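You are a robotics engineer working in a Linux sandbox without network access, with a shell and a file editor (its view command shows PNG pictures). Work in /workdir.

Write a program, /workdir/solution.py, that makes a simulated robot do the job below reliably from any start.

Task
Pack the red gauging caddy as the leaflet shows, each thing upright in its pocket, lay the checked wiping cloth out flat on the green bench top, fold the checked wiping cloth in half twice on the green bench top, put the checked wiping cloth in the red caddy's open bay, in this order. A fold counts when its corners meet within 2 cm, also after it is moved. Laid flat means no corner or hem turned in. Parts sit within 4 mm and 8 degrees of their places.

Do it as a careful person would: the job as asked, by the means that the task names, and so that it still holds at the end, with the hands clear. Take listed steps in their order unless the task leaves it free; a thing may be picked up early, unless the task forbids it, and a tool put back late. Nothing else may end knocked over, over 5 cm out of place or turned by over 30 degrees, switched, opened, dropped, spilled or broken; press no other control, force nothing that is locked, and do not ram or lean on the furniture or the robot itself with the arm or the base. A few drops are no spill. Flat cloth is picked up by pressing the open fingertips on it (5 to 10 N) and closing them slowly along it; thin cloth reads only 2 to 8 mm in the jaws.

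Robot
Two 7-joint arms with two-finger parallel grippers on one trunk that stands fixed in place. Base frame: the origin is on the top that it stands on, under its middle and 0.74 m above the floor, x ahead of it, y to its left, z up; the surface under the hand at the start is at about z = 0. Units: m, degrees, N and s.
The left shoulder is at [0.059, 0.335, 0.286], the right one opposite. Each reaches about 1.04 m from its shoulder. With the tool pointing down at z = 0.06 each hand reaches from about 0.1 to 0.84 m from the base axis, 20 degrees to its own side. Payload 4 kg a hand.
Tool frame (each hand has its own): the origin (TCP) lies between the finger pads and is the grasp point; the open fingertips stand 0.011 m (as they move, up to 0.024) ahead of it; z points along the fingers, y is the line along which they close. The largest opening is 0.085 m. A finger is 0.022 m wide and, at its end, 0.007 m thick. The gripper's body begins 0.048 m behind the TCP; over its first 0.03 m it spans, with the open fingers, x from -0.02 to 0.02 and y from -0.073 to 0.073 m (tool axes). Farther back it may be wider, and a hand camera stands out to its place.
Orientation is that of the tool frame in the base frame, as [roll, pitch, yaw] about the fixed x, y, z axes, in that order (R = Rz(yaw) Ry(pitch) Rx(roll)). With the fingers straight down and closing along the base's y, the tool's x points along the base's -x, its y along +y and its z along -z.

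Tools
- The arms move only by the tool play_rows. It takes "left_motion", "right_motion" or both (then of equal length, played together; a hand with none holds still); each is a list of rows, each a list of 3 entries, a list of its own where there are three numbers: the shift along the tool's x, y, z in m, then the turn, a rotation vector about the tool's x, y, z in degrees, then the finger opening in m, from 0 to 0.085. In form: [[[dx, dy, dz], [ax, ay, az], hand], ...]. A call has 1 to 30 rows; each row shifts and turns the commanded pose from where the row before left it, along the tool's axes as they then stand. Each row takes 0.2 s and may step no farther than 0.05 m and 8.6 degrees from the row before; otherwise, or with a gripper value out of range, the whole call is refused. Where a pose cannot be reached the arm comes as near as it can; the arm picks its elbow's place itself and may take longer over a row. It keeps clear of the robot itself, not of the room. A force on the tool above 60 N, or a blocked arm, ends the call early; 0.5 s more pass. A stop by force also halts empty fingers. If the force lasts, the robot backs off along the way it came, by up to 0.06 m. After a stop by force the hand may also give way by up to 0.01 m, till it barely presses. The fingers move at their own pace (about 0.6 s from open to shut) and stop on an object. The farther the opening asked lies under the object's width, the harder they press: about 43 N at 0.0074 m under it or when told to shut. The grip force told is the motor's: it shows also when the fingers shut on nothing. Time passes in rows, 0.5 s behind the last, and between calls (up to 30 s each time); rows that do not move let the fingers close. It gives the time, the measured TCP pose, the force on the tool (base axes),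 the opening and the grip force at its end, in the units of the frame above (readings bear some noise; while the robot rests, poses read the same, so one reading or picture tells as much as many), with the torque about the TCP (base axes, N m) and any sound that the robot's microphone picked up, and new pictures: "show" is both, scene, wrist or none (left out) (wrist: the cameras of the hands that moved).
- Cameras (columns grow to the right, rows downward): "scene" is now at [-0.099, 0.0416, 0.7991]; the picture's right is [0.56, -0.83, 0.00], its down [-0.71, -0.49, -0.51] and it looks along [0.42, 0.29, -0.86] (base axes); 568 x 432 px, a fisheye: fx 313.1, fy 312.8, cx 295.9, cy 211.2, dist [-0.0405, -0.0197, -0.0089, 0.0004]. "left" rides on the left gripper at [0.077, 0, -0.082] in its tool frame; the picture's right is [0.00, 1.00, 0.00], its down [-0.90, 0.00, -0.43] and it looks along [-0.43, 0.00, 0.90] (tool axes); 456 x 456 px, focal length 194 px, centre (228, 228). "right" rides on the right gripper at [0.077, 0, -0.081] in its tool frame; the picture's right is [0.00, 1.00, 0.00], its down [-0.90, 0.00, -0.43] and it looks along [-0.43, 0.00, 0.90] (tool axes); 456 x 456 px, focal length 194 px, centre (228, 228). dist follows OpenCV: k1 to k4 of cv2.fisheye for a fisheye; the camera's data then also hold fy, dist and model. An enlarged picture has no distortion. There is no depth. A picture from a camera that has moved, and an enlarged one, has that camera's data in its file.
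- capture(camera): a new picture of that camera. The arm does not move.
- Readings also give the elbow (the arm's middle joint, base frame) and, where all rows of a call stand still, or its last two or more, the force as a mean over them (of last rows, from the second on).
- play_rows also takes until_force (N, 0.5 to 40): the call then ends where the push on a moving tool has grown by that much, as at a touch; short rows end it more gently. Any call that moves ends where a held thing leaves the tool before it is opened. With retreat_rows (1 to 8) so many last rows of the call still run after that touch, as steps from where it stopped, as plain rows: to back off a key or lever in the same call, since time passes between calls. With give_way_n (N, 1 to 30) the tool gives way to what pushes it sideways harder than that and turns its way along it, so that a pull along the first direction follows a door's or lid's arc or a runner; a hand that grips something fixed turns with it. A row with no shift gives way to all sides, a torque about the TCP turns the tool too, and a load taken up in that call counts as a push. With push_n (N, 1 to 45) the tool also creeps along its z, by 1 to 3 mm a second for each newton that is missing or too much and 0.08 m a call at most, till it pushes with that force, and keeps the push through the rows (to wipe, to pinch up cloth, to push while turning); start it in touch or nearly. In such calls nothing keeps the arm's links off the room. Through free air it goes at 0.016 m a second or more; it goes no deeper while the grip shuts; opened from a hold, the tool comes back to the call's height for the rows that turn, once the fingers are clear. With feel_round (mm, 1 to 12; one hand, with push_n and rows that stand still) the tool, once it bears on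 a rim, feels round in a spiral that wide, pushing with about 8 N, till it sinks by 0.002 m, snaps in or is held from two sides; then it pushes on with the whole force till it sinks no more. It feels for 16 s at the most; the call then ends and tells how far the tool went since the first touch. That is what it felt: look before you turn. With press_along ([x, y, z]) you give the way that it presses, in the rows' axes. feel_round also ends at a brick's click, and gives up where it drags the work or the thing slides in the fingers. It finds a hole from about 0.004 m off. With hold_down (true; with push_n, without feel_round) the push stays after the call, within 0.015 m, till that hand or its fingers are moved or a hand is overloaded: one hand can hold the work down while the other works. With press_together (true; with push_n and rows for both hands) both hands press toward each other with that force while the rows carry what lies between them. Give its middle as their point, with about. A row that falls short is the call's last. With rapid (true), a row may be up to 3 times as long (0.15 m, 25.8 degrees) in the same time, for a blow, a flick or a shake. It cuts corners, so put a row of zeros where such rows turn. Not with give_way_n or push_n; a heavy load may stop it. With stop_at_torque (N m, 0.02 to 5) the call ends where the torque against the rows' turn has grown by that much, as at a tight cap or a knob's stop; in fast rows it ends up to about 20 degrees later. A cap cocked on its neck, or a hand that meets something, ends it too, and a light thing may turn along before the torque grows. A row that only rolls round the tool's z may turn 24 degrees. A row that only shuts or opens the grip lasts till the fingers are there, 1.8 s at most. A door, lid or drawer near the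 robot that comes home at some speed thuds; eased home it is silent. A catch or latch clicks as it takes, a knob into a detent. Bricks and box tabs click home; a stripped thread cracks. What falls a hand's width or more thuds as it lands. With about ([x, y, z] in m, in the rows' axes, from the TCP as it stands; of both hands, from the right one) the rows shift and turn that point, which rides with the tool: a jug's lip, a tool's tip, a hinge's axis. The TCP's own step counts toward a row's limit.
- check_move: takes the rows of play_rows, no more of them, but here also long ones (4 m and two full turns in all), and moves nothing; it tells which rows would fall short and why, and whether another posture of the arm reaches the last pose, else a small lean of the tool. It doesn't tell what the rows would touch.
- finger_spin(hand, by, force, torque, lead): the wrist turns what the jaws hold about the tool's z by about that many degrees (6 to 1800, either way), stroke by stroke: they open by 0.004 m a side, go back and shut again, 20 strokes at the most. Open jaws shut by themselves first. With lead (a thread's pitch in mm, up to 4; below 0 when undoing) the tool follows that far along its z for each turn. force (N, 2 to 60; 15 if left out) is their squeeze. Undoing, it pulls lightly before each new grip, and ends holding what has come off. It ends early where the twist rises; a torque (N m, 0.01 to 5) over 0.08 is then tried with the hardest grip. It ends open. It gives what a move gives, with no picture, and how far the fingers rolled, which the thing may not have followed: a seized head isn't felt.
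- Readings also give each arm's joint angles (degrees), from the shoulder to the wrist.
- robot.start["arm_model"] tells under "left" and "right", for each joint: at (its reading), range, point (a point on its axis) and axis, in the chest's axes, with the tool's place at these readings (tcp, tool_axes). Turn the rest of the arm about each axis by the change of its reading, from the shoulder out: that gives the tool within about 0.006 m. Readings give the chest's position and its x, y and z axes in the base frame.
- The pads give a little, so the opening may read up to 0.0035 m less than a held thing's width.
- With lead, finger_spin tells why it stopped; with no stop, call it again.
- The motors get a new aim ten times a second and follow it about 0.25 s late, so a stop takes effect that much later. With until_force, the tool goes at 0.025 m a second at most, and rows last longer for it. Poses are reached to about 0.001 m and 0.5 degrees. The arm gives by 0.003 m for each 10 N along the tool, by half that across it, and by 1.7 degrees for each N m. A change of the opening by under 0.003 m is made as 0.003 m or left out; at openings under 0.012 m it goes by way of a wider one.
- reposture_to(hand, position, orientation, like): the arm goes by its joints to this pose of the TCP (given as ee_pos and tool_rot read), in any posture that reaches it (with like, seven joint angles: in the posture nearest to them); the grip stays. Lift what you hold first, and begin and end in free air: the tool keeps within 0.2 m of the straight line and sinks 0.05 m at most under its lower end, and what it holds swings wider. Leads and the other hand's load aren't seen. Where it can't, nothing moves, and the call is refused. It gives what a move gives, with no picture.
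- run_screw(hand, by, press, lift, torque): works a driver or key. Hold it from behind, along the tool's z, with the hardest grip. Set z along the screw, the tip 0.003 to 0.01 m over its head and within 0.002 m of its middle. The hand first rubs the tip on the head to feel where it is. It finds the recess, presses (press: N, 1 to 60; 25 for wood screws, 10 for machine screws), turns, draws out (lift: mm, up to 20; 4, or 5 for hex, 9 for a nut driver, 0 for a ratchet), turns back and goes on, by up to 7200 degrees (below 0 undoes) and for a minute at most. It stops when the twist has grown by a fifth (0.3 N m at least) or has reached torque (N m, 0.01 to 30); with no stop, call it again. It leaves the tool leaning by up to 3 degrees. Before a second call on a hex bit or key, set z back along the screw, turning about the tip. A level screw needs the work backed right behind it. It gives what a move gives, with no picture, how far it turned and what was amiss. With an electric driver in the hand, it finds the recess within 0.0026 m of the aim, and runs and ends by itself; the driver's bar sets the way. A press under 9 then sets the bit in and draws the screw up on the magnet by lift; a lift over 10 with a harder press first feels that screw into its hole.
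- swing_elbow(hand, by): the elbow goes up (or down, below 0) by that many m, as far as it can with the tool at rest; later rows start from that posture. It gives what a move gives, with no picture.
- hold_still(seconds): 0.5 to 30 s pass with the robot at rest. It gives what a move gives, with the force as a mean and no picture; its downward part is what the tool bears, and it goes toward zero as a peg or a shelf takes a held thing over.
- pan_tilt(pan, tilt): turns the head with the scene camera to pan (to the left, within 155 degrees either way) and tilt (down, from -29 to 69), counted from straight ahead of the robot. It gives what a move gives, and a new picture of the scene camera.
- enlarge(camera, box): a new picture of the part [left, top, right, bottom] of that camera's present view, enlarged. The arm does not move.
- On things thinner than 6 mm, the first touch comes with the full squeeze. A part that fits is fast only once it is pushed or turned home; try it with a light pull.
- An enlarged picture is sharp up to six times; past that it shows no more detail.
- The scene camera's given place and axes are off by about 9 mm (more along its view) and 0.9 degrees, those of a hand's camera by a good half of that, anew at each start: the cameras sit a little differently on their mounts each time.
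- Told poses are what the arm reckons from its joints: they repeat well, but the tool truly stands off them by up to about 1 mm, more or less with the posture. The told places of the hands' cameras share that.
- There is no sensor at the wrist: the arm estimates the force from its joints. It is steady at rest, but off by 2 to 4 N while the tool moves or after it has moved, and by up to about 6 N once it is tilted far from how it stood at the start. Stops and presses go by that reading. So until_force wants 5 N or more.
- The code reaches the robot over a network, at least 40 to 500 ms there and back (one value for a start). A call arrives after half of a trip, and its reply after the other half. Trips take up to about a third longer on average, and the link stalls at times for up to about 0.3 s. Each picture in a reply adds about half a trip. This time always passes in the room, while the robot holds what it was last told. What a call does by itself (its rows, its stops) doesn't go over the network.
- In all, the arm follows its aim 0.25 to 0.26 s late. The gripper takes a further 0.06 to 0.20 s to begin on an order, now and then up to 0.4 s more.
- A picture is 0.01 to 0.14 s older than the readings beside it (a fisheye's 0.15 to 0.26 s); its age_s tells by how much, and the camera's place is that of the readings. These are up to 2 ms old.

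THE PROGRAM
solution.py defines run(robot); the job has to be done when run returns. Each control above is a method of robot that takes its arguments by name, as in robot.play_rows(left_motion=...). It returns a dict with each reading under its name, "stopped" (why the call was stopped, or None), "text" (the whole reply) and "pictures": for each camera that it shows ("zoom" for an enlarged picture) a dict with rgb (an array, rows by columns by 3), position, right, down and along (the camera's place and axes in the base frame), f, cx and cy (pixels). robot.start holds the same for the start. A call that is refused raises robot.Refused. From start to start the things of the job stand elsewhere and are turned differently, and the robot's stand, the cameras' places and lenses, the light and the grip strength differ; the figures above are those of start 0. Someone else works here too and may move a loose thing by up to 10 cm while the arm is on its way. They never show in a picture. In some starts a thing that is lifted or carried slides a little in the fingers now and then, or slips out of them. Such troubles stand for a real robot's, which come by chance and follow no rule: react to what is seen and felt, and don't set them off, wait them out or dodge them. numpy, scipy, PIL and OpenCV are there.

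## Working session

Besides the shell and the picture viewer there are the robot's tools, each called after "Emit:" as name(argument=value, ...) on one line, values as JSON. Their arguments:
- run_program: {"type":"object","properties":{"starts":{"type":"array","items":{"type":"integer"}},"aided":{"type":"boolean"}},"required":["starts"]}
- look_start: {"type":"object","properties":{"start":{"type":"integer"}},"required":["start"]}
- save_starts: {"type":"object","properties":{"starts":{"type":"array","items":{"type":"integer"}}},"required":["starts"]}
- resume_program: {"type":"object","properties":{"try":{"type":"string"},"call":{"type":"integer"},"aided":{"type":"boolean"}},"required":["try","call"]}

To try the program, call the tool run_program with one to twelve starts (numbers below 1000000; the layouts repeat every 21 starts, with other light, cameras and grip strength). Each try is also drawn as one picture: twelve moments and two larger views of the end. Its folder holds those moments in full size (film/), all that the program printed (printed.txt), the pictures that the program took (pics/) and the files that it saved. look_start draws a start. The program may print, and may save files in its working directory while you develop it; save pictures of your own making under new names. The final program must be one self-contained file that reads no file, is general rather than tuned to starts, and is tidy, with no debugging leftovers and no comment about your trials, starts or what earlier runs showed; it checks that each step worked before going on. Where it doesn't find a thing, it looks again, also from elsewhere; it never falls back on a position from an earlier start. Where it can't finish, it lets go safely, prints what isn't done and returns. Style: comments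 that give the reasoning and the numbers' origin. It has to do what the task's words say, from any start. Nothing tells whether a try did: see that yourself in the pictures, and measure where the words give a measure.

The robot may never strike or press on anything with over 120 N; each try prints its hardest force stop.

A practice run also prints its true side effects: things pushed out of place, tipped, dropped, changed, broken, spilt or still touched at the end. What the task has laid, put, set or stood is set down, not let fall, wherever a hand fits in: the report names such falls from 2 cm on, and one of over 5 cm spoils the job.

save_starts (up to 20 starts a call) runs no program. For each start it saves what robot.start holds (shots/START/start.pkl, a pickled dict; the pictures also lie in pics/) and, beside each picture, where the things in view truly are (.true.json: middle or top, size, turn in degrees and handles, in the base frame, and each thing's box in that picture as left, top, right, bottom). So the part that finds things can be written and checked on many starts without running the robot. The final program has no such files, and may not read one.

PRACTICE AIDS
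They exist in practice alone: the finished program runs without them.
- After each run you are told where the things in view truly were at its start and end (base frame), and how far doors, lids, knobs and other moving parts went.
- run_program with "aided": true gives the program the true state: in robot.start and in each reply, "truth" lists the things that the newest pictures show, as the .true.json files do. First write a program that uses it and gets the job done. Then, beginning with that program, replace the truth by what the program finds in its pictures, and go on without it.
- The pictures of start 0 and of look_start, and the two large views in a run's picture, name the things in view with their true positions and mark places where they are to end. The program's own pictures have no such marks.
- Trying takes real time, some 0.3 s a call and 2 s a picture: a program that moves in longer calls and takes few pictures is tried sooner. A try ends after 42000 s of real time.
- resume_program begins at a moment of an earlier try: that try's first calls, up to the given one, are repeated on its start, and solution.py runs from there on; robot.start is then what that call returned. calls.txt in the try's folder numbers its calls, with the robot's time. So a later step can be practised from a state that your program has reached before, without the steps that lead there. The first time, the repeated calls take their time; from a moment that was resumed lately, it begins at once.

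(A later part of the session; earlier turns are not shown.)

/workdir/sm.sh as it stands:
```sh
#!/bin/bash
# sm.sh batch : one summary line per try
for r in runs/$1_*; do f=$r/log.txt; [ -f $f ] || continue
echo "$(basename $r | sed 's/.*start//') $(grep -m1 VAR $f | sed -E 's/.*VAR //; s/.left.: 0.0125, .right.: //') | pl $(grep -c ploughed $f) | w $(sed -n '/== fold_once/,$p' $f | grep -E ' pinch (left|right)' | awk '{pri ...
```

Emit:
run_program(starts=[115,116,117,118,119,120,121,122,123,124,125,126], aided=true)

```text
start 115: the program ran to its end; ended at 530 s after 303 calls; force stops 0; side effects: none; picture: runs/036_start115/film.png
truly, at the start (base frame, m): dip bottle middle [0.269, 0.095, 0.048], turned -19.0 degrees; dip bottle middle [0.373, 0.004, 0.048], turned 37.0 degrees; dip tape middle [0.277, -0.058, 0.032], turned -68.0 degrees; water paste tub middle [0.203, -0.002, 0.026], turned -106.0 degrees; fuel paste tub middle [-0.005, 0.275, 0.029], turned -99.0 degrees; dip weight middle [0.139, 0.119, 0.044], turned -71.0 degrees; safety torch middle [0.228, 0.157, 0.048], turned -1.0 degrees; cased thermometer middle [0.117, -0.018, 0.072], turned -135.0 degrees; checked wiping cloth middle [0.543, 0.649, 0.004], its own corners [[0.5, 0.689, 0.002], [0.33, 0.588, 0.014], [0.634, 0.639, 0.002], [0.752, 0.697, 0.001]], 69% lying open; green bench top top [0.403, 0.304, 0.0], turned -135.0 degrees; red caddy's open bay top [0.218, 0.425, 0.004], turned -135.0 degrees; leaflet middle [0.549, 0.217, 0.133], turned -139.0 degrees; gauging caddy middle [0.269, 0.375, 0.019], turned -135.0 degrees
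truly, at the end (base frame, m): dip bottle middle [0.411, 0.328, 0.056], turned 27.0 degrees; dip bottle middle [0.367, 0.284, 0.056], turned 67.0 degrees; dip tape middle [0.309, 0.232, 0.04], turned 45.0 degrees; water paste tub middle [0.36, 0.381, 0.034], turned -32.0 degrees; fuel paste tub middle [0.323, 0.346, 0.037], turned 111.0 degrees; dip weight middle [0.287, 0.317, 0.052], turned 4.0 degrees; safety torch middle [0.26, 0.285, 0.056], turned 73.0 degrees; cased thermometer middle [0.315, 0.284, 0.076], turned -59.0 degrees; checked wiping cloth middle [0.222, 0.425, 0.01], its own corners [[0.327, 0.423, 0.005], [0.317, 0.43, 0.013], [0.331, 0.425, 0.008], [0.335, 0.427, 0.007]], 27% lying open; green bench top top [0.403, 0.304, 0.0], turned -135.0 degrees; red caddy's open bay top [0.218, 0.425, 0.004], turned -135.0 degrees

start 116: the program ran to its end; ended at 310 s after 175 calls; force stops 0; side effects: none; picture: runs/036_start116/film.png
truly, at the start (base frame, m): dip bottle middle [0.293, 0.136, 0.048], turned 113.0 degrees; dip bottle middle [0.033, 0.1, 0.048], turned -54.0 degrees; dip tape middle [0.269, 0.01, 0.032], turned 86.0 degrees; water paste tub middle [0.119, 0.221, 0.026], turned -74.0 degrees; fuel paste tub middle [0.194, 0.11, 0.029], turned 120.0 degrees; dip weight middle [0.218, 0.171, 0.044], turned 165.0 degrees; safety torch middle [0.227, -0.073, 0.048], turned 21.0 degrees; cased thermometer middle [0.117, -0.018, 0.072], turned -135.0 degrees; checked wiping cloth middle [0.553, 0.616, 0.004], its own corners [[0.509, 0.656, 0.002], [0.34, 0.555, 0.014], [0.644, 0.608, 0.002], [0.761, 0.666, 0.001]], 69% lying open; green bench top top [0.403, 0.304, 0.0], turned -135.0 degrees; red caddy's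 open bay top [0.218, 0.425, 0.004], turned -135.0 degrees; leaflet middle [0.563, 0.16, 0.133], turned -132.0 degrees; gauging caddy middle [0.269, 0.375, 0.019], turned -135.0 degrees
truly, at the end (base frame, m): dip bottle middle [0.293, 0.136, 0.048], turned 113.0 degrees; dip bottle middle [0.033, 0.1, 0.048], turned -54.0 degrees; dip tape middle [0.269, 0.01, 0.032], turned 86.0 degrees; water paste tub middle [0.119, 0.221, 0.026], turned -74.0 degrees; fuel paste tub middle [0.194, 0.11, 0.029], turned 120.0 degrees; dip weight middle [0.218, 0.171, 0.044], turned 165.0 degrees; safety torch middle [0.227, -0.073, 0.048], turned 21.0 degrees; cased thermometer middle [0.117, -0.018, 0.072], turned -135.0 degrees; checked wiping cloth middle [0.22, 0.425, 0.009], its own corners [[0.321, 0.423, 0.005], [0.321, 0.431, 0.013], [0.331, 0.428, 0.007], [0.329, 0.428, 0.006]], 27% lying open; green bench top top [0.403, 0.304, 0.0], turned -135.0 degrees; red caddy's open bay top [0.218, 0.425, 0.004], turned -135.0 degrees

start 117: the program ran to its end; ended at 520 s after 306 calls; force stops 0; side effects: none; picture: runs/036_start117/film.png
truly, at the start (base frame, m): dip bottle middle [0.404, -0.063, 0.048], turned 123.0 degrees; dip bottle middle [0.175, 0.047, 0.048], turned -69.0 degrees; dip tape middle [0.319, 0.089, 0.032], turned -109.0 degrees; water paste tub middle [0.264, -0.077, 0.026], turned 173.0 degrees; fuel paste tub middle [0.094, 0.24, 0.029], turned -76.0 degrees; dip weight middle [0.136, 0.152, 0.044], turned -63.0 degrees; safety torch middle [0.227, 0.179, 0.048], turned 124.0 degrees; cased thermometer middle [0.117, -0.018, 0.072], turned -135.0 degrees; checked wiping cloth middle [0.521, 0.656, 0.004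], its own corners [[0.482, 0.7, 0.002], [0.303, 0.618, 0.014], [0.61, 0.639, 0.002], [0.734, 0.682, 0.001]], 69% lying open; green bench top top [0.403, 0.304, 0.0], turned -135.0 degrees; red caddy's open bay top [0.218, 0.425, 0.004], turned -135.0 degrees; leaflet middle [0.553, 0.225, 0.133], turned -133.0 degrees; gauging caddy middle [0.269, 0.375, 0.019], turned -135.0 degrees
truly, at the end (base frame, m): dip bottle middle [0.368, 0.283, 0.056], turned 169.0 degrees; dip bottle middle [0.412, 0.328, 0.056], turned -10.0 degrees; dip tape middle [0.309, 0.232, 0.04], turned -136.0 degrees; water paste tub middle [0.361, 0.382, 0.034], turned -112.0 degrees; fuel paste tub middle [0.323, 0.345, 0.037], turned -148.0 degrees; dip weight middle [0.287, 0.317, 0.052], turned -79.0 degrees; safety torch middle [0.26, 0.284, 0.056], turned 124.0 degrees; cased thermometer middle [0.315, 0.283, 0.076], turned -150.0 degrees; checked wiping cloth middle [0.22, 0.423, 0.009], its own corners [[0.323, 0.416, 0.005], [0.318, 0.429, 0.012], [0.331, 0.426, 0.015], [0.331, 0.419, 0.007]], 28% lying open; green bench top top [0.403, 0.304, 0.0], turned -135.0 degrees; red caddy's open bay top [0.218, 0.425, 0.004], turned -135.0 degrees

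start 118: the program ran to its end; ended at 480 s after 300 calls; force stops 0; side effects: none; picture: runs/036_start118/film.png
truly, at the start (base frame, m): dip bottle middle [0.343, -0.045, 0.048], turned 13.0 degrees; dip bottle middle [0.17, 0.125, 0.048], turned 94.0 degrees; dip tape middle [0.158, 0.255, 0.032], turned 46.0 degrees; water paste tub middle [0.269, 0.145, 0.026], turned -164.0 degrees; fuel paste tub middle [0.109, 0.199, 0.029], turned -40.0 degrees; dip weight middle [0.272, 0.014, 0.044], turned -14.0 degrees; safety torch middle [0.233, 0.207, 0.048], turned -128.0 degrees; cased thermometer middle [0.117, -0.018, 0.072], turned -135.0 degrees; checked wiping cloth middle [0.525, 0.609, 0.004], its own corners [[0.493, 0.657, 0.002], [0.304, 0.601, 0.014], [0.611, 0.578, 0.002], [0.739, 0.605, 0.001]], 69% lying open; green bench top top [0.403, 0.304, 0.0], turned -135.0 degrees; red caddy's open bay top [0.218, 0.425, 0.004], turned -135.0 degrees; leaflet middle [0.563, 0.187, 0.133], turned -125.0 degrees; gauging caddy middle [0.269, 0.375, 0.019], turned -135.0 degrees
truly, at the end (base frame, m): dip bottle middle [0.412, 0.328, 0.056], turned 58.0 degrees; dip bottle middle [0.367, 0.284, 0.056], turned -176.0 degrees; dip tape middle [0.31, 0.231, 0.04], turned 45.0 degrees; water paste tub middle [0.36, 0.382, 0.034], turned -119.0 degrees; fuel paste tub middle [0.324, 0.346, 0.037], turned 95.0 degrees; dip weight middle [0.288, 0.317, 0.052], turned 46.0 degrees; safety torch middle [0.261, 0.285, 0.056], turned -68.0 degrees; cased thermometer middle [0.316, 0.283, 0.076], turned -60.0 degrees; checked wiping cloth middle [0.222, 0.43, 0.011], its own corners [[0.327, 0.426, 0.005], [0.318, 0.429, 0.011],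 [0.331, 0.424, 0.008], [0.334, 0.431, 0.007]], 25% lying open; green bench top top [0.403, 0.304, 0.0], turned -135.0 degrees; red caddy's open bay top [0.218, 0.425, 0.004], turned -135.0 degrees

start 119: the program ran to its end; ended at 306 s after 173 calls; force stops 0; side effects: none; picture: runs/036_start119/film.png
truly, at the start (base frame, m): dip bottle middle [0.239, 0.181, 0.048], turned -25.0 degrees; dip bottle middle [0.107, 0.249, 0.048], turned -29.0 degrees; dip tape middle [0.019, 0.093, 0.032], turned -107.0 degrees; water paste tub middle [0.205, 0.087, 0.026], turned -116.0 degrees; fuel paste tub middle [0.031, 0.182, 0.029], turned -144.0 degrees; dip weight middle [0.282, 0.131, 0.044], turned -162.0 degrees; safety torch middle [0.266, -0.054, 0.048], turned 46.0 degrees; cased thermometer middle [0.117, -0.018, 0.072], turned -135.0 degrees; checked wiping cloth middle [0.525, 0.646, 0.004], its own corners [[0.478, 0.68, 0.002], [0.322, 0.56, 0.014], [0.617, 0.647, 0.002], [0.727, 0.718, 0.001]], 69% lying open; green bench top top [0.403, 0.304, 0.0], turned -135.0 degrees; red caddy's open bay top [0.218, 0.425, 0.004], turned -135.0 degrees; leaflet middle [0.593, 0.221, 0.133], turned -128.0 degrees; gauging caddy middle [0.269, 0.375, 0.019], turned -135.0 degrees
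truly, at the end (base frame, m): dip bottle middle [0.239, 0.181, 0.048], turned -25.0 degrees; dip bottle middle [0.107, 0.249, 0.048], turned -29.0 degrees; dip tape middle [0.019, 0.093, 0.032], turned -107.0 degrees; water paste tub middle [0.205, 0.087, 0.026], turned -116.0 degrees; fuel paste tub middle [0.031, 0.182, 0.029], turned -144.0 degrees; dip weight middle [0.282, 0.131, 0.044], turned -162.0 degrees; safety torch middle [0.266, -0.054, 0.048], turned 46.0 degrees; cased thermometer middle [0.117, -0.018, 0.072], turned -135.0 degrees; checked wiping cloth middle [0.222, 0.426, 0.01], its own corners [[0.331, 0.424, 0.005], [0.316, 0.427, 0.02], [0.327, 0.419, 0.008], [0.335, 0.429, 0.007]], 26% lying open; green bench top top [0.403, 0.304, 0.0], turned -135.0 degrees; red caddy's open bay top [0.218, 0.425, 0.004], turned -135.0 degrees

start 120: the program ran to its end; ended at 935 s after 483 calls; force stops 0; side effects: none; picture: runs/036_start120/film.png
truly, at the start (base frame, m): dip bottle middle [0.144, 0.283, 0.048], turned -111.0 degrees; dip bottle middle [0.151, -0.139, 0.048], turned 76.0 degrees; dip tape middle [0.057, 0.176, 0.032], turned -18.0 degrees; water paste tub middle [0.194, 0.19, 0.026], turned 51.0 degrees; fuel paste tub middle [0.253, -0.045, 0.029], turned 27.0 degrees; dip weight middle [0.279, 0.136, 0.044], turned 41.0 degrees; safety torch middle [0.202, 0.045, 0.048], turned 47.0 degrees; cased thermometer middle [0.117, -0.018, 0.072], turned -135.0 degrees; checked wiping cloth middle [0.554, 0.628, 0.004], its own corners [[0.506, 0.661, 0.002], [0.352, 0.539, 0.014], [0.646, 0.632, 0.002], [0.754, 0.705, 0.001]], 70% lying open; green bench top top [0.403, 0.304, 0.0], turned -135.0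 degrees; red caddy's open bay top [0.218, 0.425, 0.004], turned -135.0 degrees; leaflet middle [0.514, 0.101, 0.133], turned -138.0 degrees; gauging caddy middle [0.269, 0.375, 0.019], turned -135.0 degrees
truly, at the end (base frame, m): dip bottle middle [0.367, 0.283, 0.056], turned 174.0 degrees; dip bottle middle [0.411, 0.327, 0.056], turned 151.0 degrees; dip tape middle [0.309, 0.232, 0.04], turned -136.0 degrees; water paste tub middle [0.361, 0.382, 0.034], turned 150.0 degrees; fuel paste tub middle [0.323, 0.344, 0.037], turned -135.0 degrees; dip weight middle [0.286, 0.317, 0.052], turned 87.0 degrees; safety torch middle [0.26, 0.284, 0.056], turned 137.0 degrees; cased thermometer middle [0.315, 0.283, 0.076], turned -59.0 degrees; checked wiping cloth middle [0.225, 0.425, 0.009], its own corners [[0.331, 0.417, 0.005], [0.322, 0.431, 0.011], [0.334, 0.426, 0.008], [0.337, 0.421, 0.008]], 27% lying open; green bench top top [0.403, 0.304, 0.0], turned -135.0 degrees; red caddy's open bay top [0.218, 0.425, 0.004], turned -135.0 degrees

start 121: the program ran to its end; ended at 301 s after 159 calls; force stops 0; side effects: none; picture: runs/036_start121/film.png
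truly, at the start (base frame, m): dip bottle middle [0.032, 0.205, 0.048], turned -151.0 degrees; dip bottle middle [0.232, -0.05, 0.048], turned 80.0 degrees; dip tape middle [0.14, 0.284, 0.032], turned 1.0 degrees; water paste tub middle [0.085, 0.143, 0.026], turned -55.0 degrees; fuel paste tub middle [0.266, 0.14, 0.029], turned -77.0 degrees; dip weight middle [0.294, 0.071, 0.044], turned -30.0 degrees; safety torch middle [0.217, -0.158, 0.048], turned -101.0 degrees; cased thermometer middle [0.117, -0.018, 0.072], turned -135.0 degrees; checked wiping cloth middle [0.501, 0.638, 0.004], its own corners [[0.462, 0.682, 0.002], [0.283, 0.6, 0.014], [0.59, 0.621, 0.002], [0.714, 0.664, 0.001]], 69% lying open; green bench top top [0.403, 0.304, 0.0], turned -135.0 degrees; red caddy's open bay top [0.218, 0.425, 0.004], turned -135.0 degrees; leaflet middle [0.572, 0.194, 0.133], turned -123.0 degrees; gauging caddy middle [0.269, 0.375, 0.019], turned -135.0 degrees
truly, at the end (base frame, m): dip bottle middle [0.032, 0.205, 0.048], turned -151.0 degrees; dip bottle middle [0.232, -0.05, 0.048], turned 80.0 degrees; dip tape middle [0.14, 0.284, 0.032], turned 1.0 degrees; water paste tub middle [0.085, 0.143, 0.026], turned -55.0 degrees; fuel paste tub middle [0.266, 0.14, 0.029], turned -77.0 degrees; dip weight middle [0.294, 0.071, 0.044], turned -30.0 degrees; safety torch middle [0.217, -0.158, 0.048], turned -101.0 degrees; cased thermometer middle [0.117, -0.018, 0.072], turned -135.0 degrees; checked wiping cloth middle [0.221, 0.432, 0.011], its own corners [[0.321, 0.426, 0.005], [0.317, 0.428, 0.011], [0.331, 0.422, 0.007], [0.33, 0.429, 0.006]], 25% lying open; green bench top top [0.403, 0.304, 0.0], turned -135.0 degrees; red caddy's open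 bay top [0.218, 0.425, 0.004], turned -135.0 degrees

start 122: the program ran to its end; ended at 517 s after 304 calls; force stops 0; side effects: none; picture: runs/036_start122/film.png
truly, at the start (base frame, m): dip bottle middle [0.254, 0.161, 0.048], turned -105.0 degrees; dip bottle middle [0.131, 0.076, 0.048], turned 149.0 degrees; dip tape middle [0.229, -0.015, 0.032], turned 49.0 degrees; water paste tub middle [0.11, 0.185, 0.026], turned -101.0 degrees; fuel paste tub middle [0.192, 0.121, 0.029], turned -144.0 degrees; dip weight middle [0.142, 0.275, 0.044], turned -171.0 degrees; safety torch middle [0.13, -0.147, 0.048], turned -151.0 degrees; cased thermometer middle [0.117, -0.018, 0.072], turned -135.0 degrees; checked wiping cloth middle [0.515, 0.634, 0.004], its own corners [[0.467, 0.667, 0.002], [0.315, 0.542, 0.014], [0.606, 0.639, 0.002], [0.714, 0.715, 0.001]], 70% lying open; green bench top top [0.403, 0.304, 0.0], turned -135.0 degrees; red caddy's open bay top [0.218, 0.425, 0.004], turned -135.0 degrees; leaflet middle [0.524, 0.15, 0.133], turned -139.0 degrees; gauging caddy middle [0.269, 0.375, 0.019], turned -135.0 degrees
truly, at the end (base frame, m): dip bottle middle [0.412, 0.328, 0.056], turned -60.0 degrees; dip bottle middle [0.368, 0.285, 0.056], turned -150.0 degrees; dip tape middle [0.309, 0.232, 0.04], turned 45.0 degrees; water paste tub middle [0.361, 0.383, 0.034], turned 33.0 degrees; fuel paste tub middle [0.324, 0.346, 0.037], turned -24.0 degrees; dip weight middle [0.287, 0.317, 0.052], turned -112.0 degrees; safety torch middle [0.26, 0.285, 0.056], turned -76.0 degrees; cased thermometer middle [0.316, 0.284, 0.076], turned -60.0 degrees; checked wiping cloth middle [0.219, 0.426, 0.009],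 its own corners [[0.319, 0.429, 0.005], [0.319, 0.436, 0.013], [0.332, 0.428, 0.006], [0.328, 0.433, 0.005]], 27% lying open; green bench top top [0.403, 0.304, 0.0], turned -135.0 degrees; red caddy's open bay top [0.218, 0.425, 0.004], turned -135.0 degrees

start 123: the program ran to its end; ended at 315 s after 176 calls; force stops 0; side effects: none; picture: runs/036_start123/film.png
truly, at the start (base frame, m): dip bottle middle [0.041, 0.16, 0.048], turned 38.0 degrees; dip bottle middle [0.192, -0.09, 0.048], turned 118.0 degrees; dip tape middle [0.125, 0.218, 0.032], turned 89.0 degrees; water paste tub middle [0.137, 0.08, 0.026], turned 14.0 degrees; fuel paste tub middle [0.235, 0.012, 0.029], turned -79.0 degrees; dip weight middle [0.058, 0.053, 0.044], turned 1.0 degrees; safety torch middle [0.219, 0.145, 0.048], turned 135.0 degrees; cased thermometer middle [0.117, -0.018, 0.072], turned -135.0 degrees; checked wiping cloth middle [0.558, 0.614, 0.004], its own corners [[0.515, 0.654, 0.002], [0.345, 0.554, 0.014], [0.649, 0.605, 0.002], [0.767, 0.662, 0.001]], 70% lying open; green bench top top [0.403, 0.304, 0.0], turned -135.0 degrees; red caddy's open bay top [0.218, 0.425, 0.004], turned -135.0 degrees; leaflet middle [0.472, 0.167, 0.133], turned -133.0 degrees; gauging caddy middle [0.269, 0.375, 0.019], turned -135.0 degrees
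truly, at the end (base frame, m): dip bottle middle [0.041, 0.16, 0.048], turned 38.0 degrees; dip bottle middle [0.192, -0.09, 0.048], turned 118.0 degrees; dip tape middle [0.125, 0.218, 0.032], turned 89.0 degrees; water paste tub middle [0.137, 0.08, 0.026], turned 14.0 degrees; fuel paste tub middle [0.235, 0.012, 0.029], turned -79.0 degrees; dip weight middle [0.058, 0.053, 0.044], turned 1.0 degrees; safety torch middle [0.219, 0.145, 0.048], turned 135.0 degrees; cased thermometer middle [0.117, -0.018, 0.072], turned -135.0 degrees; checked wiping cloth middle [0.22, 0.426, 0.01], its own corners [[0.327, 0.426, 0.005], [0.276, 0.43, 0.026], [0.328, 0.425, 0.008], [0.333, 0.433, 0.007]], 27% lying open; green bench top top [0.403, 0.304, 0.0], turned -135.0 degrees; red caddy's open bay top [0.218, 0.425, 0.004], turned -135.0 degrees

start 124: the program ran to its end; ended at 376 s after 172 calls; force stops 0; side effects: none; picture: runs/036_start124/film.png
truly, at the start (base frame, m): dip bottle middle [0.166, 0.055, 0.048], turned 125.0 degrees; dip bottle middle [0.173, -0.113, 0.048], turned 146.0 degrees; dip tape middle [0.14, 0.213, 0.032], turned -45.0 degrees; water paste tub middle [0.203, 0.203, 0.026], turned -59.0 degrees; fuel paste tub middle [0.267, 0.016, 0.029], turned 100.0 degrees; dip weight middle [0.337, 0.11, 0.044], turned 24.0 degrees; safety torch middle [0.075, 0.231, 0.048], turned -97.0 degrees; cased thermometer middle [0.117, -0.018, 0.072], turned -135.0 degrees; checked wiping cloth middle [0.521, 0.634, 0.004], its own corners [[0.469, 0.662, 0.002], [0.33, 0.522, 0.014], [0.611, 0.647, 0.002], [0.711, 0.733, 0.001]], 69% lying open; green bench top top [0.403, 0.304, 0.0], turned -135.0 degrees; red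 caddy's open bay top [0.218, 0.425, 0.004], turned -135.0 degrees; leaflet middle [0.555, 0.248, 0.133], turned -133.0 degrees; gauging caddy middle [0.269, 0.375, 0.019], turned -135.0 degrees
truly, at the end (base frame, m): dip bottle middle [0.166, 0.055, 0.048], turned 125.0 degrees; dip bottle middle [0.173, -0.113, 0.048], turned 146.0 degrees; dip tape middle [0.14, 0.213, 0.032], turned -45.0 degrees; water paste tub middle [0.203, 0.203, 0.026], turned -59.0 degrees; fuel paste tub middle [0.267, 0.016, 0.029], turned 100.0 degrees; dip weight middle [0.337, 0.11, 0.044], turned 24.0 degrees; safety torch middle [0.075, 0.231, 0.048], turned -97.0 degrees; cased thermometer middle [0.117, -0.018, 0.072], turned -135.0 degrees; checked wiping cloth middle [0.221, 0.424, 0.009], its own corners [[0.323, 0.419, 0.005], [0.304, 0.432, 0.022], [0.333, 0.428, 0.006], [0.332, 0.425, 0.005]], 28% lying open; green bench top top [0.403, 0.304, 0.0], turned -135.0 degrees; red caddy's open bay top [0.218, 0.425, 0.004], turned -135.0 degrees

start 125: the program ran to its end; ended at 494 s after 304 calls; force stops 0; side effects: none; picture: runs/036_start125/film.png
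truly, at the start (base frame, m): dip bottle middle [0.288, -0.088, 0.048], turned 45.0 degrees; dip bottle middle [0.241, -0.032, 0.048], turned -39.0 degrees; dip tape middle [0.276, 0.138, 0.032], turned -13.0 degrees; water paste tub middle [0.211, 0.216, 0.026], turned 57.0 degrees; fuel paste tub middle [0.177, 0.049, 0.029], turned -161.0 degrees; dip weight middle [0.126, 0.237, 0.044], turned 69.0 degrees; safety torch middle [0.13, 0.105, 0.048], turned 17.0 degrees; cased thermometer middle [0.117, -0.018, 0.072], turned -135.0 degrees; checked wiping cloth middle [0.528, 0.59, 0.004], its own corners [[0.486, 0.63, 0.002], [0.315, 0.532, 0.014], [0.619, 0.58, 0.002], [0.738, 0.635, 0.001]], 69% lying open; green bench top top [0.403, 0.304, 0.0], turned -135.0 degrees; red caddy's open bay top [0.218, 0.425, 0.004], turned -135.0 degrees; leaflet middle [0.545, 0.137, 0.133], turned -130.0 degrees; gauging caddy middle [0.269, 0.375, 0.019], turned -135.0 degrees
truly, at the end (base frame, m): dip bottle middle [0.412, 0.329, 0.056], turned 104.0 degrees; dip bottle middle [0.368, 0.285, 0.056], turned 37.0 degrees; dip tape middle [0.31, 0.231, 0.04], turned 45.0 degrees; water paste tub middle [0.361, 0.382, 0.034], turned 103.0 degrees; fuel paste tub middle [0.324, 0.346, 0.037], turned -26.0 degrees; dip weight middle [0.287, 0.317, 0.052], turned 148.0 degrees; safety torch middle [0.261, 0.284, 0.056], turned 107.0 degrees; cased thermometer middle [0.316, 0.284, 0.076], turned -60.0 degrees; checked wiping cloth middle [0.218, 0.424, 0.009], its own corners [[0.323, 0.415, 0.005], [0.313, 0.436, 0.01], [0.327, 0.429, 0.007], [0.333, 0.417, 0.007]], 29% lying open; green bench top top [0.403, 0.304, 0.0], turned -135.0 degrees; red caddy's open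 bay top [0.218, 0.425, 0.004], turned -135.0 degrees

start 126: the program ran to its end; ended at 334 s after 182 calls; force stops 0; side effects: none; picture: runs/036_start126/film.png
truly, at the start (base frame, m): dip bottle middle [0.298, 0.128, 0.048], turned -137.0 degrees; dip bottle middle [0.243, 0.079, 0.048], turned -117.0 degrees; dip tape middle [0.052, 0.214, 0.032], turned -108.0 degrees; water paste tub middle [0.218, -0.088, 0.026], turned 87.0 degrees; fuel paste tub middle [0.141, 0.153, 0.029], turned -145.0 degrees; dip weight middle [0.173, 0.233, 0.044], turned -79.0 degrees; safety torch middle [0.194, 0.035, 0.048], turned 150.0 degrees; cased thermometer middle [0.117, -0.018, 0.072], turned -135.0 degrees; checked wiping cloth middle [0.543, 0.629, 0.004], its own corners [[0.499, 0.669, 0.002], [0.331, 0.567, 0.014], [0.634, 0.62, 0.002], [0.751, 0.679, 0.001]], 69% lying open; green bench top top [0.403, 0.304, 0.0], turned -135.0 degrees; red caddy's open bay top [0.218, 0.425, 0.004], turned -135.0 degrees; leaflet middle [0.519, 0.106, 0.133], turned -142.0 degrees; gauging caddy middle [0.269, 0.375, 0.019], turned -135.0 degrees
truly, at the end (base frame, m): dip bottle middle [0.298, 0.128, 0.048], turned -137.0 degrees; dip bottle middle [0.243, 0.079, 0.048], turned -117.0 degrees; dip tape middle [0.052, 0.214, 0.032], turned -108.0 degrees; water paste tub middle [0.218, -0.088, 0.026], turned 87.0 degrees; fuel paste tub middle [0.141, 0.153, 0.029], turned -145.0 degrees; dip weight middle [0.173, 0.233, 0.044], turned -79.0 degrees; safety torch middle [0.194, 0.035, 0.048], turned 150.0 degrees; cased thermometer middle [0.117, -0.018, 0.072], turned -135.0 degrees; checked wiping cloth middle [0.218, 0.424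, 0.01], its own corners [[0.321, 0.421, 0.005], [0.266, 0.422, 0.014], [0.33, 0.424, 0.007], [0.328, 0.425, 0.005]], 27% lying open; green bench top top [0.403, 0.304, 0.0], turned -135.0 degrees; red caddy's open bay top [0.218, 0.425, 0.004], turned -135.0 degrees
```

```bash
cd /workdir && ./sm.sh 036; python t28.py 036; wc -l src/*.py
```

```text
115 10 whole | pl 0 | w l2.5 r2.5 | M1 -6,-8 -3,-6 | 15 14 19 | stowed True 
116 0 even | pl 1 | w l2.4 r2.4 | M1 -4,-5 -1,-8 | 13 14 12 | stowed True 
117 11 whole | pl 0 | w l4.0 r2.4 | M1 -7,-7 -2,-8 | 15 15 17 | stowed True 
118 7 whole | pl 0 | w l4.0 r2.4 | M1 -5,-9 -1,-3 | 14 14 17 | stowed True 
119 9 wedge | pl 1 | w l2.3 r2.1 | M1 -1,-6 5,1 | 16 16 23 | stowed True 
120 6 whole | pl 0 | w l2.4 r3.5 | M1 -4,-7 -3,-3 | 11 9 18 | stowed True 
121 8 even | pl 0 | w l2.6 r2.9 | M1 -5,-8 0,-6 | 15 16 16 | stowed True 
122 2 whole | pl 0 | w l2.6 r2.9 | M1 -4,-10 -1,-6 | 14 15 17 | stowed True 
123 1 wedge | pl 1 | w l5.7 r2.7 | M1 -35,-40 1,-3 | 56 56 60 | stowed True 
124 5 wedge | pl 1 | w l2.4 r2.7 | M1 -21,-23 2,-7 | 30 31 33 | stowed True 
125 3 whole | pl 0 | w l4.5 r2.4 | M1 -4,-11 1,-5 | 12 17 28 | stowed True 
126 4 even | pl 1 | w l3.4 r2.3 | M1 -35,-42 -0,-8 | 54 54 64 | stowed True 
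F2 10
   0 [-1.  -3.2  3.5] sd [2.3 2.1 1.3]
   1 [-5.6 -2.8 -2.9] sd [3.1 4.  0.6]
   2 [ 1.6  6.5 -0.9] sd [3.5 1.4 1.2]
   3 [ 5.1 -0.5  0.2] sd [1.9 2.5 0.5]
  pairs {'01': '10.1+-3.9', '02': '12.5+-2.5', '03': '7.9+-1.3', '12': '12.1+-6.4', '13': '12.4+-6.0', '23': '9.1+-3.5'} max [12. 13. 13. 14. 14. 15. 16. 16. 16. 30.]
edge 10
   0 [-2.5 -1.3  4. ] sd [2.7 3.  1.1]
   1 [-4.9 -4.4 -2.9] sd [3.4 4.5 0.7]
   2 [ 2.9  4.6 -1.2] sd [3.7 2.7 1. ]
   3 [4.6 1.  0.1] sd [2.4 3.4 0.6]
  pairs {'01': '11.3+-4.2', '02': '12.3+-3.0', '03': '8.9+-1.3', '12': '12.2+-6.5', '13': '13.6+-5.7', '23': '8.0+-4.0'} max [ 9. 14. 14. 15. 15. 15. 15. 16. 17. 31.]
bay 8
   0 [-3.5  0.9 -3.2] sd [2.7 2.3 1. ]
   1 [-3.1 -8.4  4.8] sd [2.4 1.9 2.3]
   2 [2.  4.1 0.1] sd [2.8 2.4 2.1]
   3 [ 4.6  3.4 -1.6] sd [2.4 1.9 1. ]
  pairs {'01': '13.5+-4.1', '02': '9.8+-3.4', '03': '8.8+-1.2', '12': '14.9+-2.0', '13': '16.5+-3.7', '23': '7.2+-3.0'} max [12. 15. 16. 17. 17. 19. 20. 23.]
   325 src/p0.py
   162 src/p1.py
   395 src/p2.py
   789 src/p3.py
   171 src/p4.py
   186 src/p5.py
   242 src/p6.py
    50 src/p9.py
  2320 total
```

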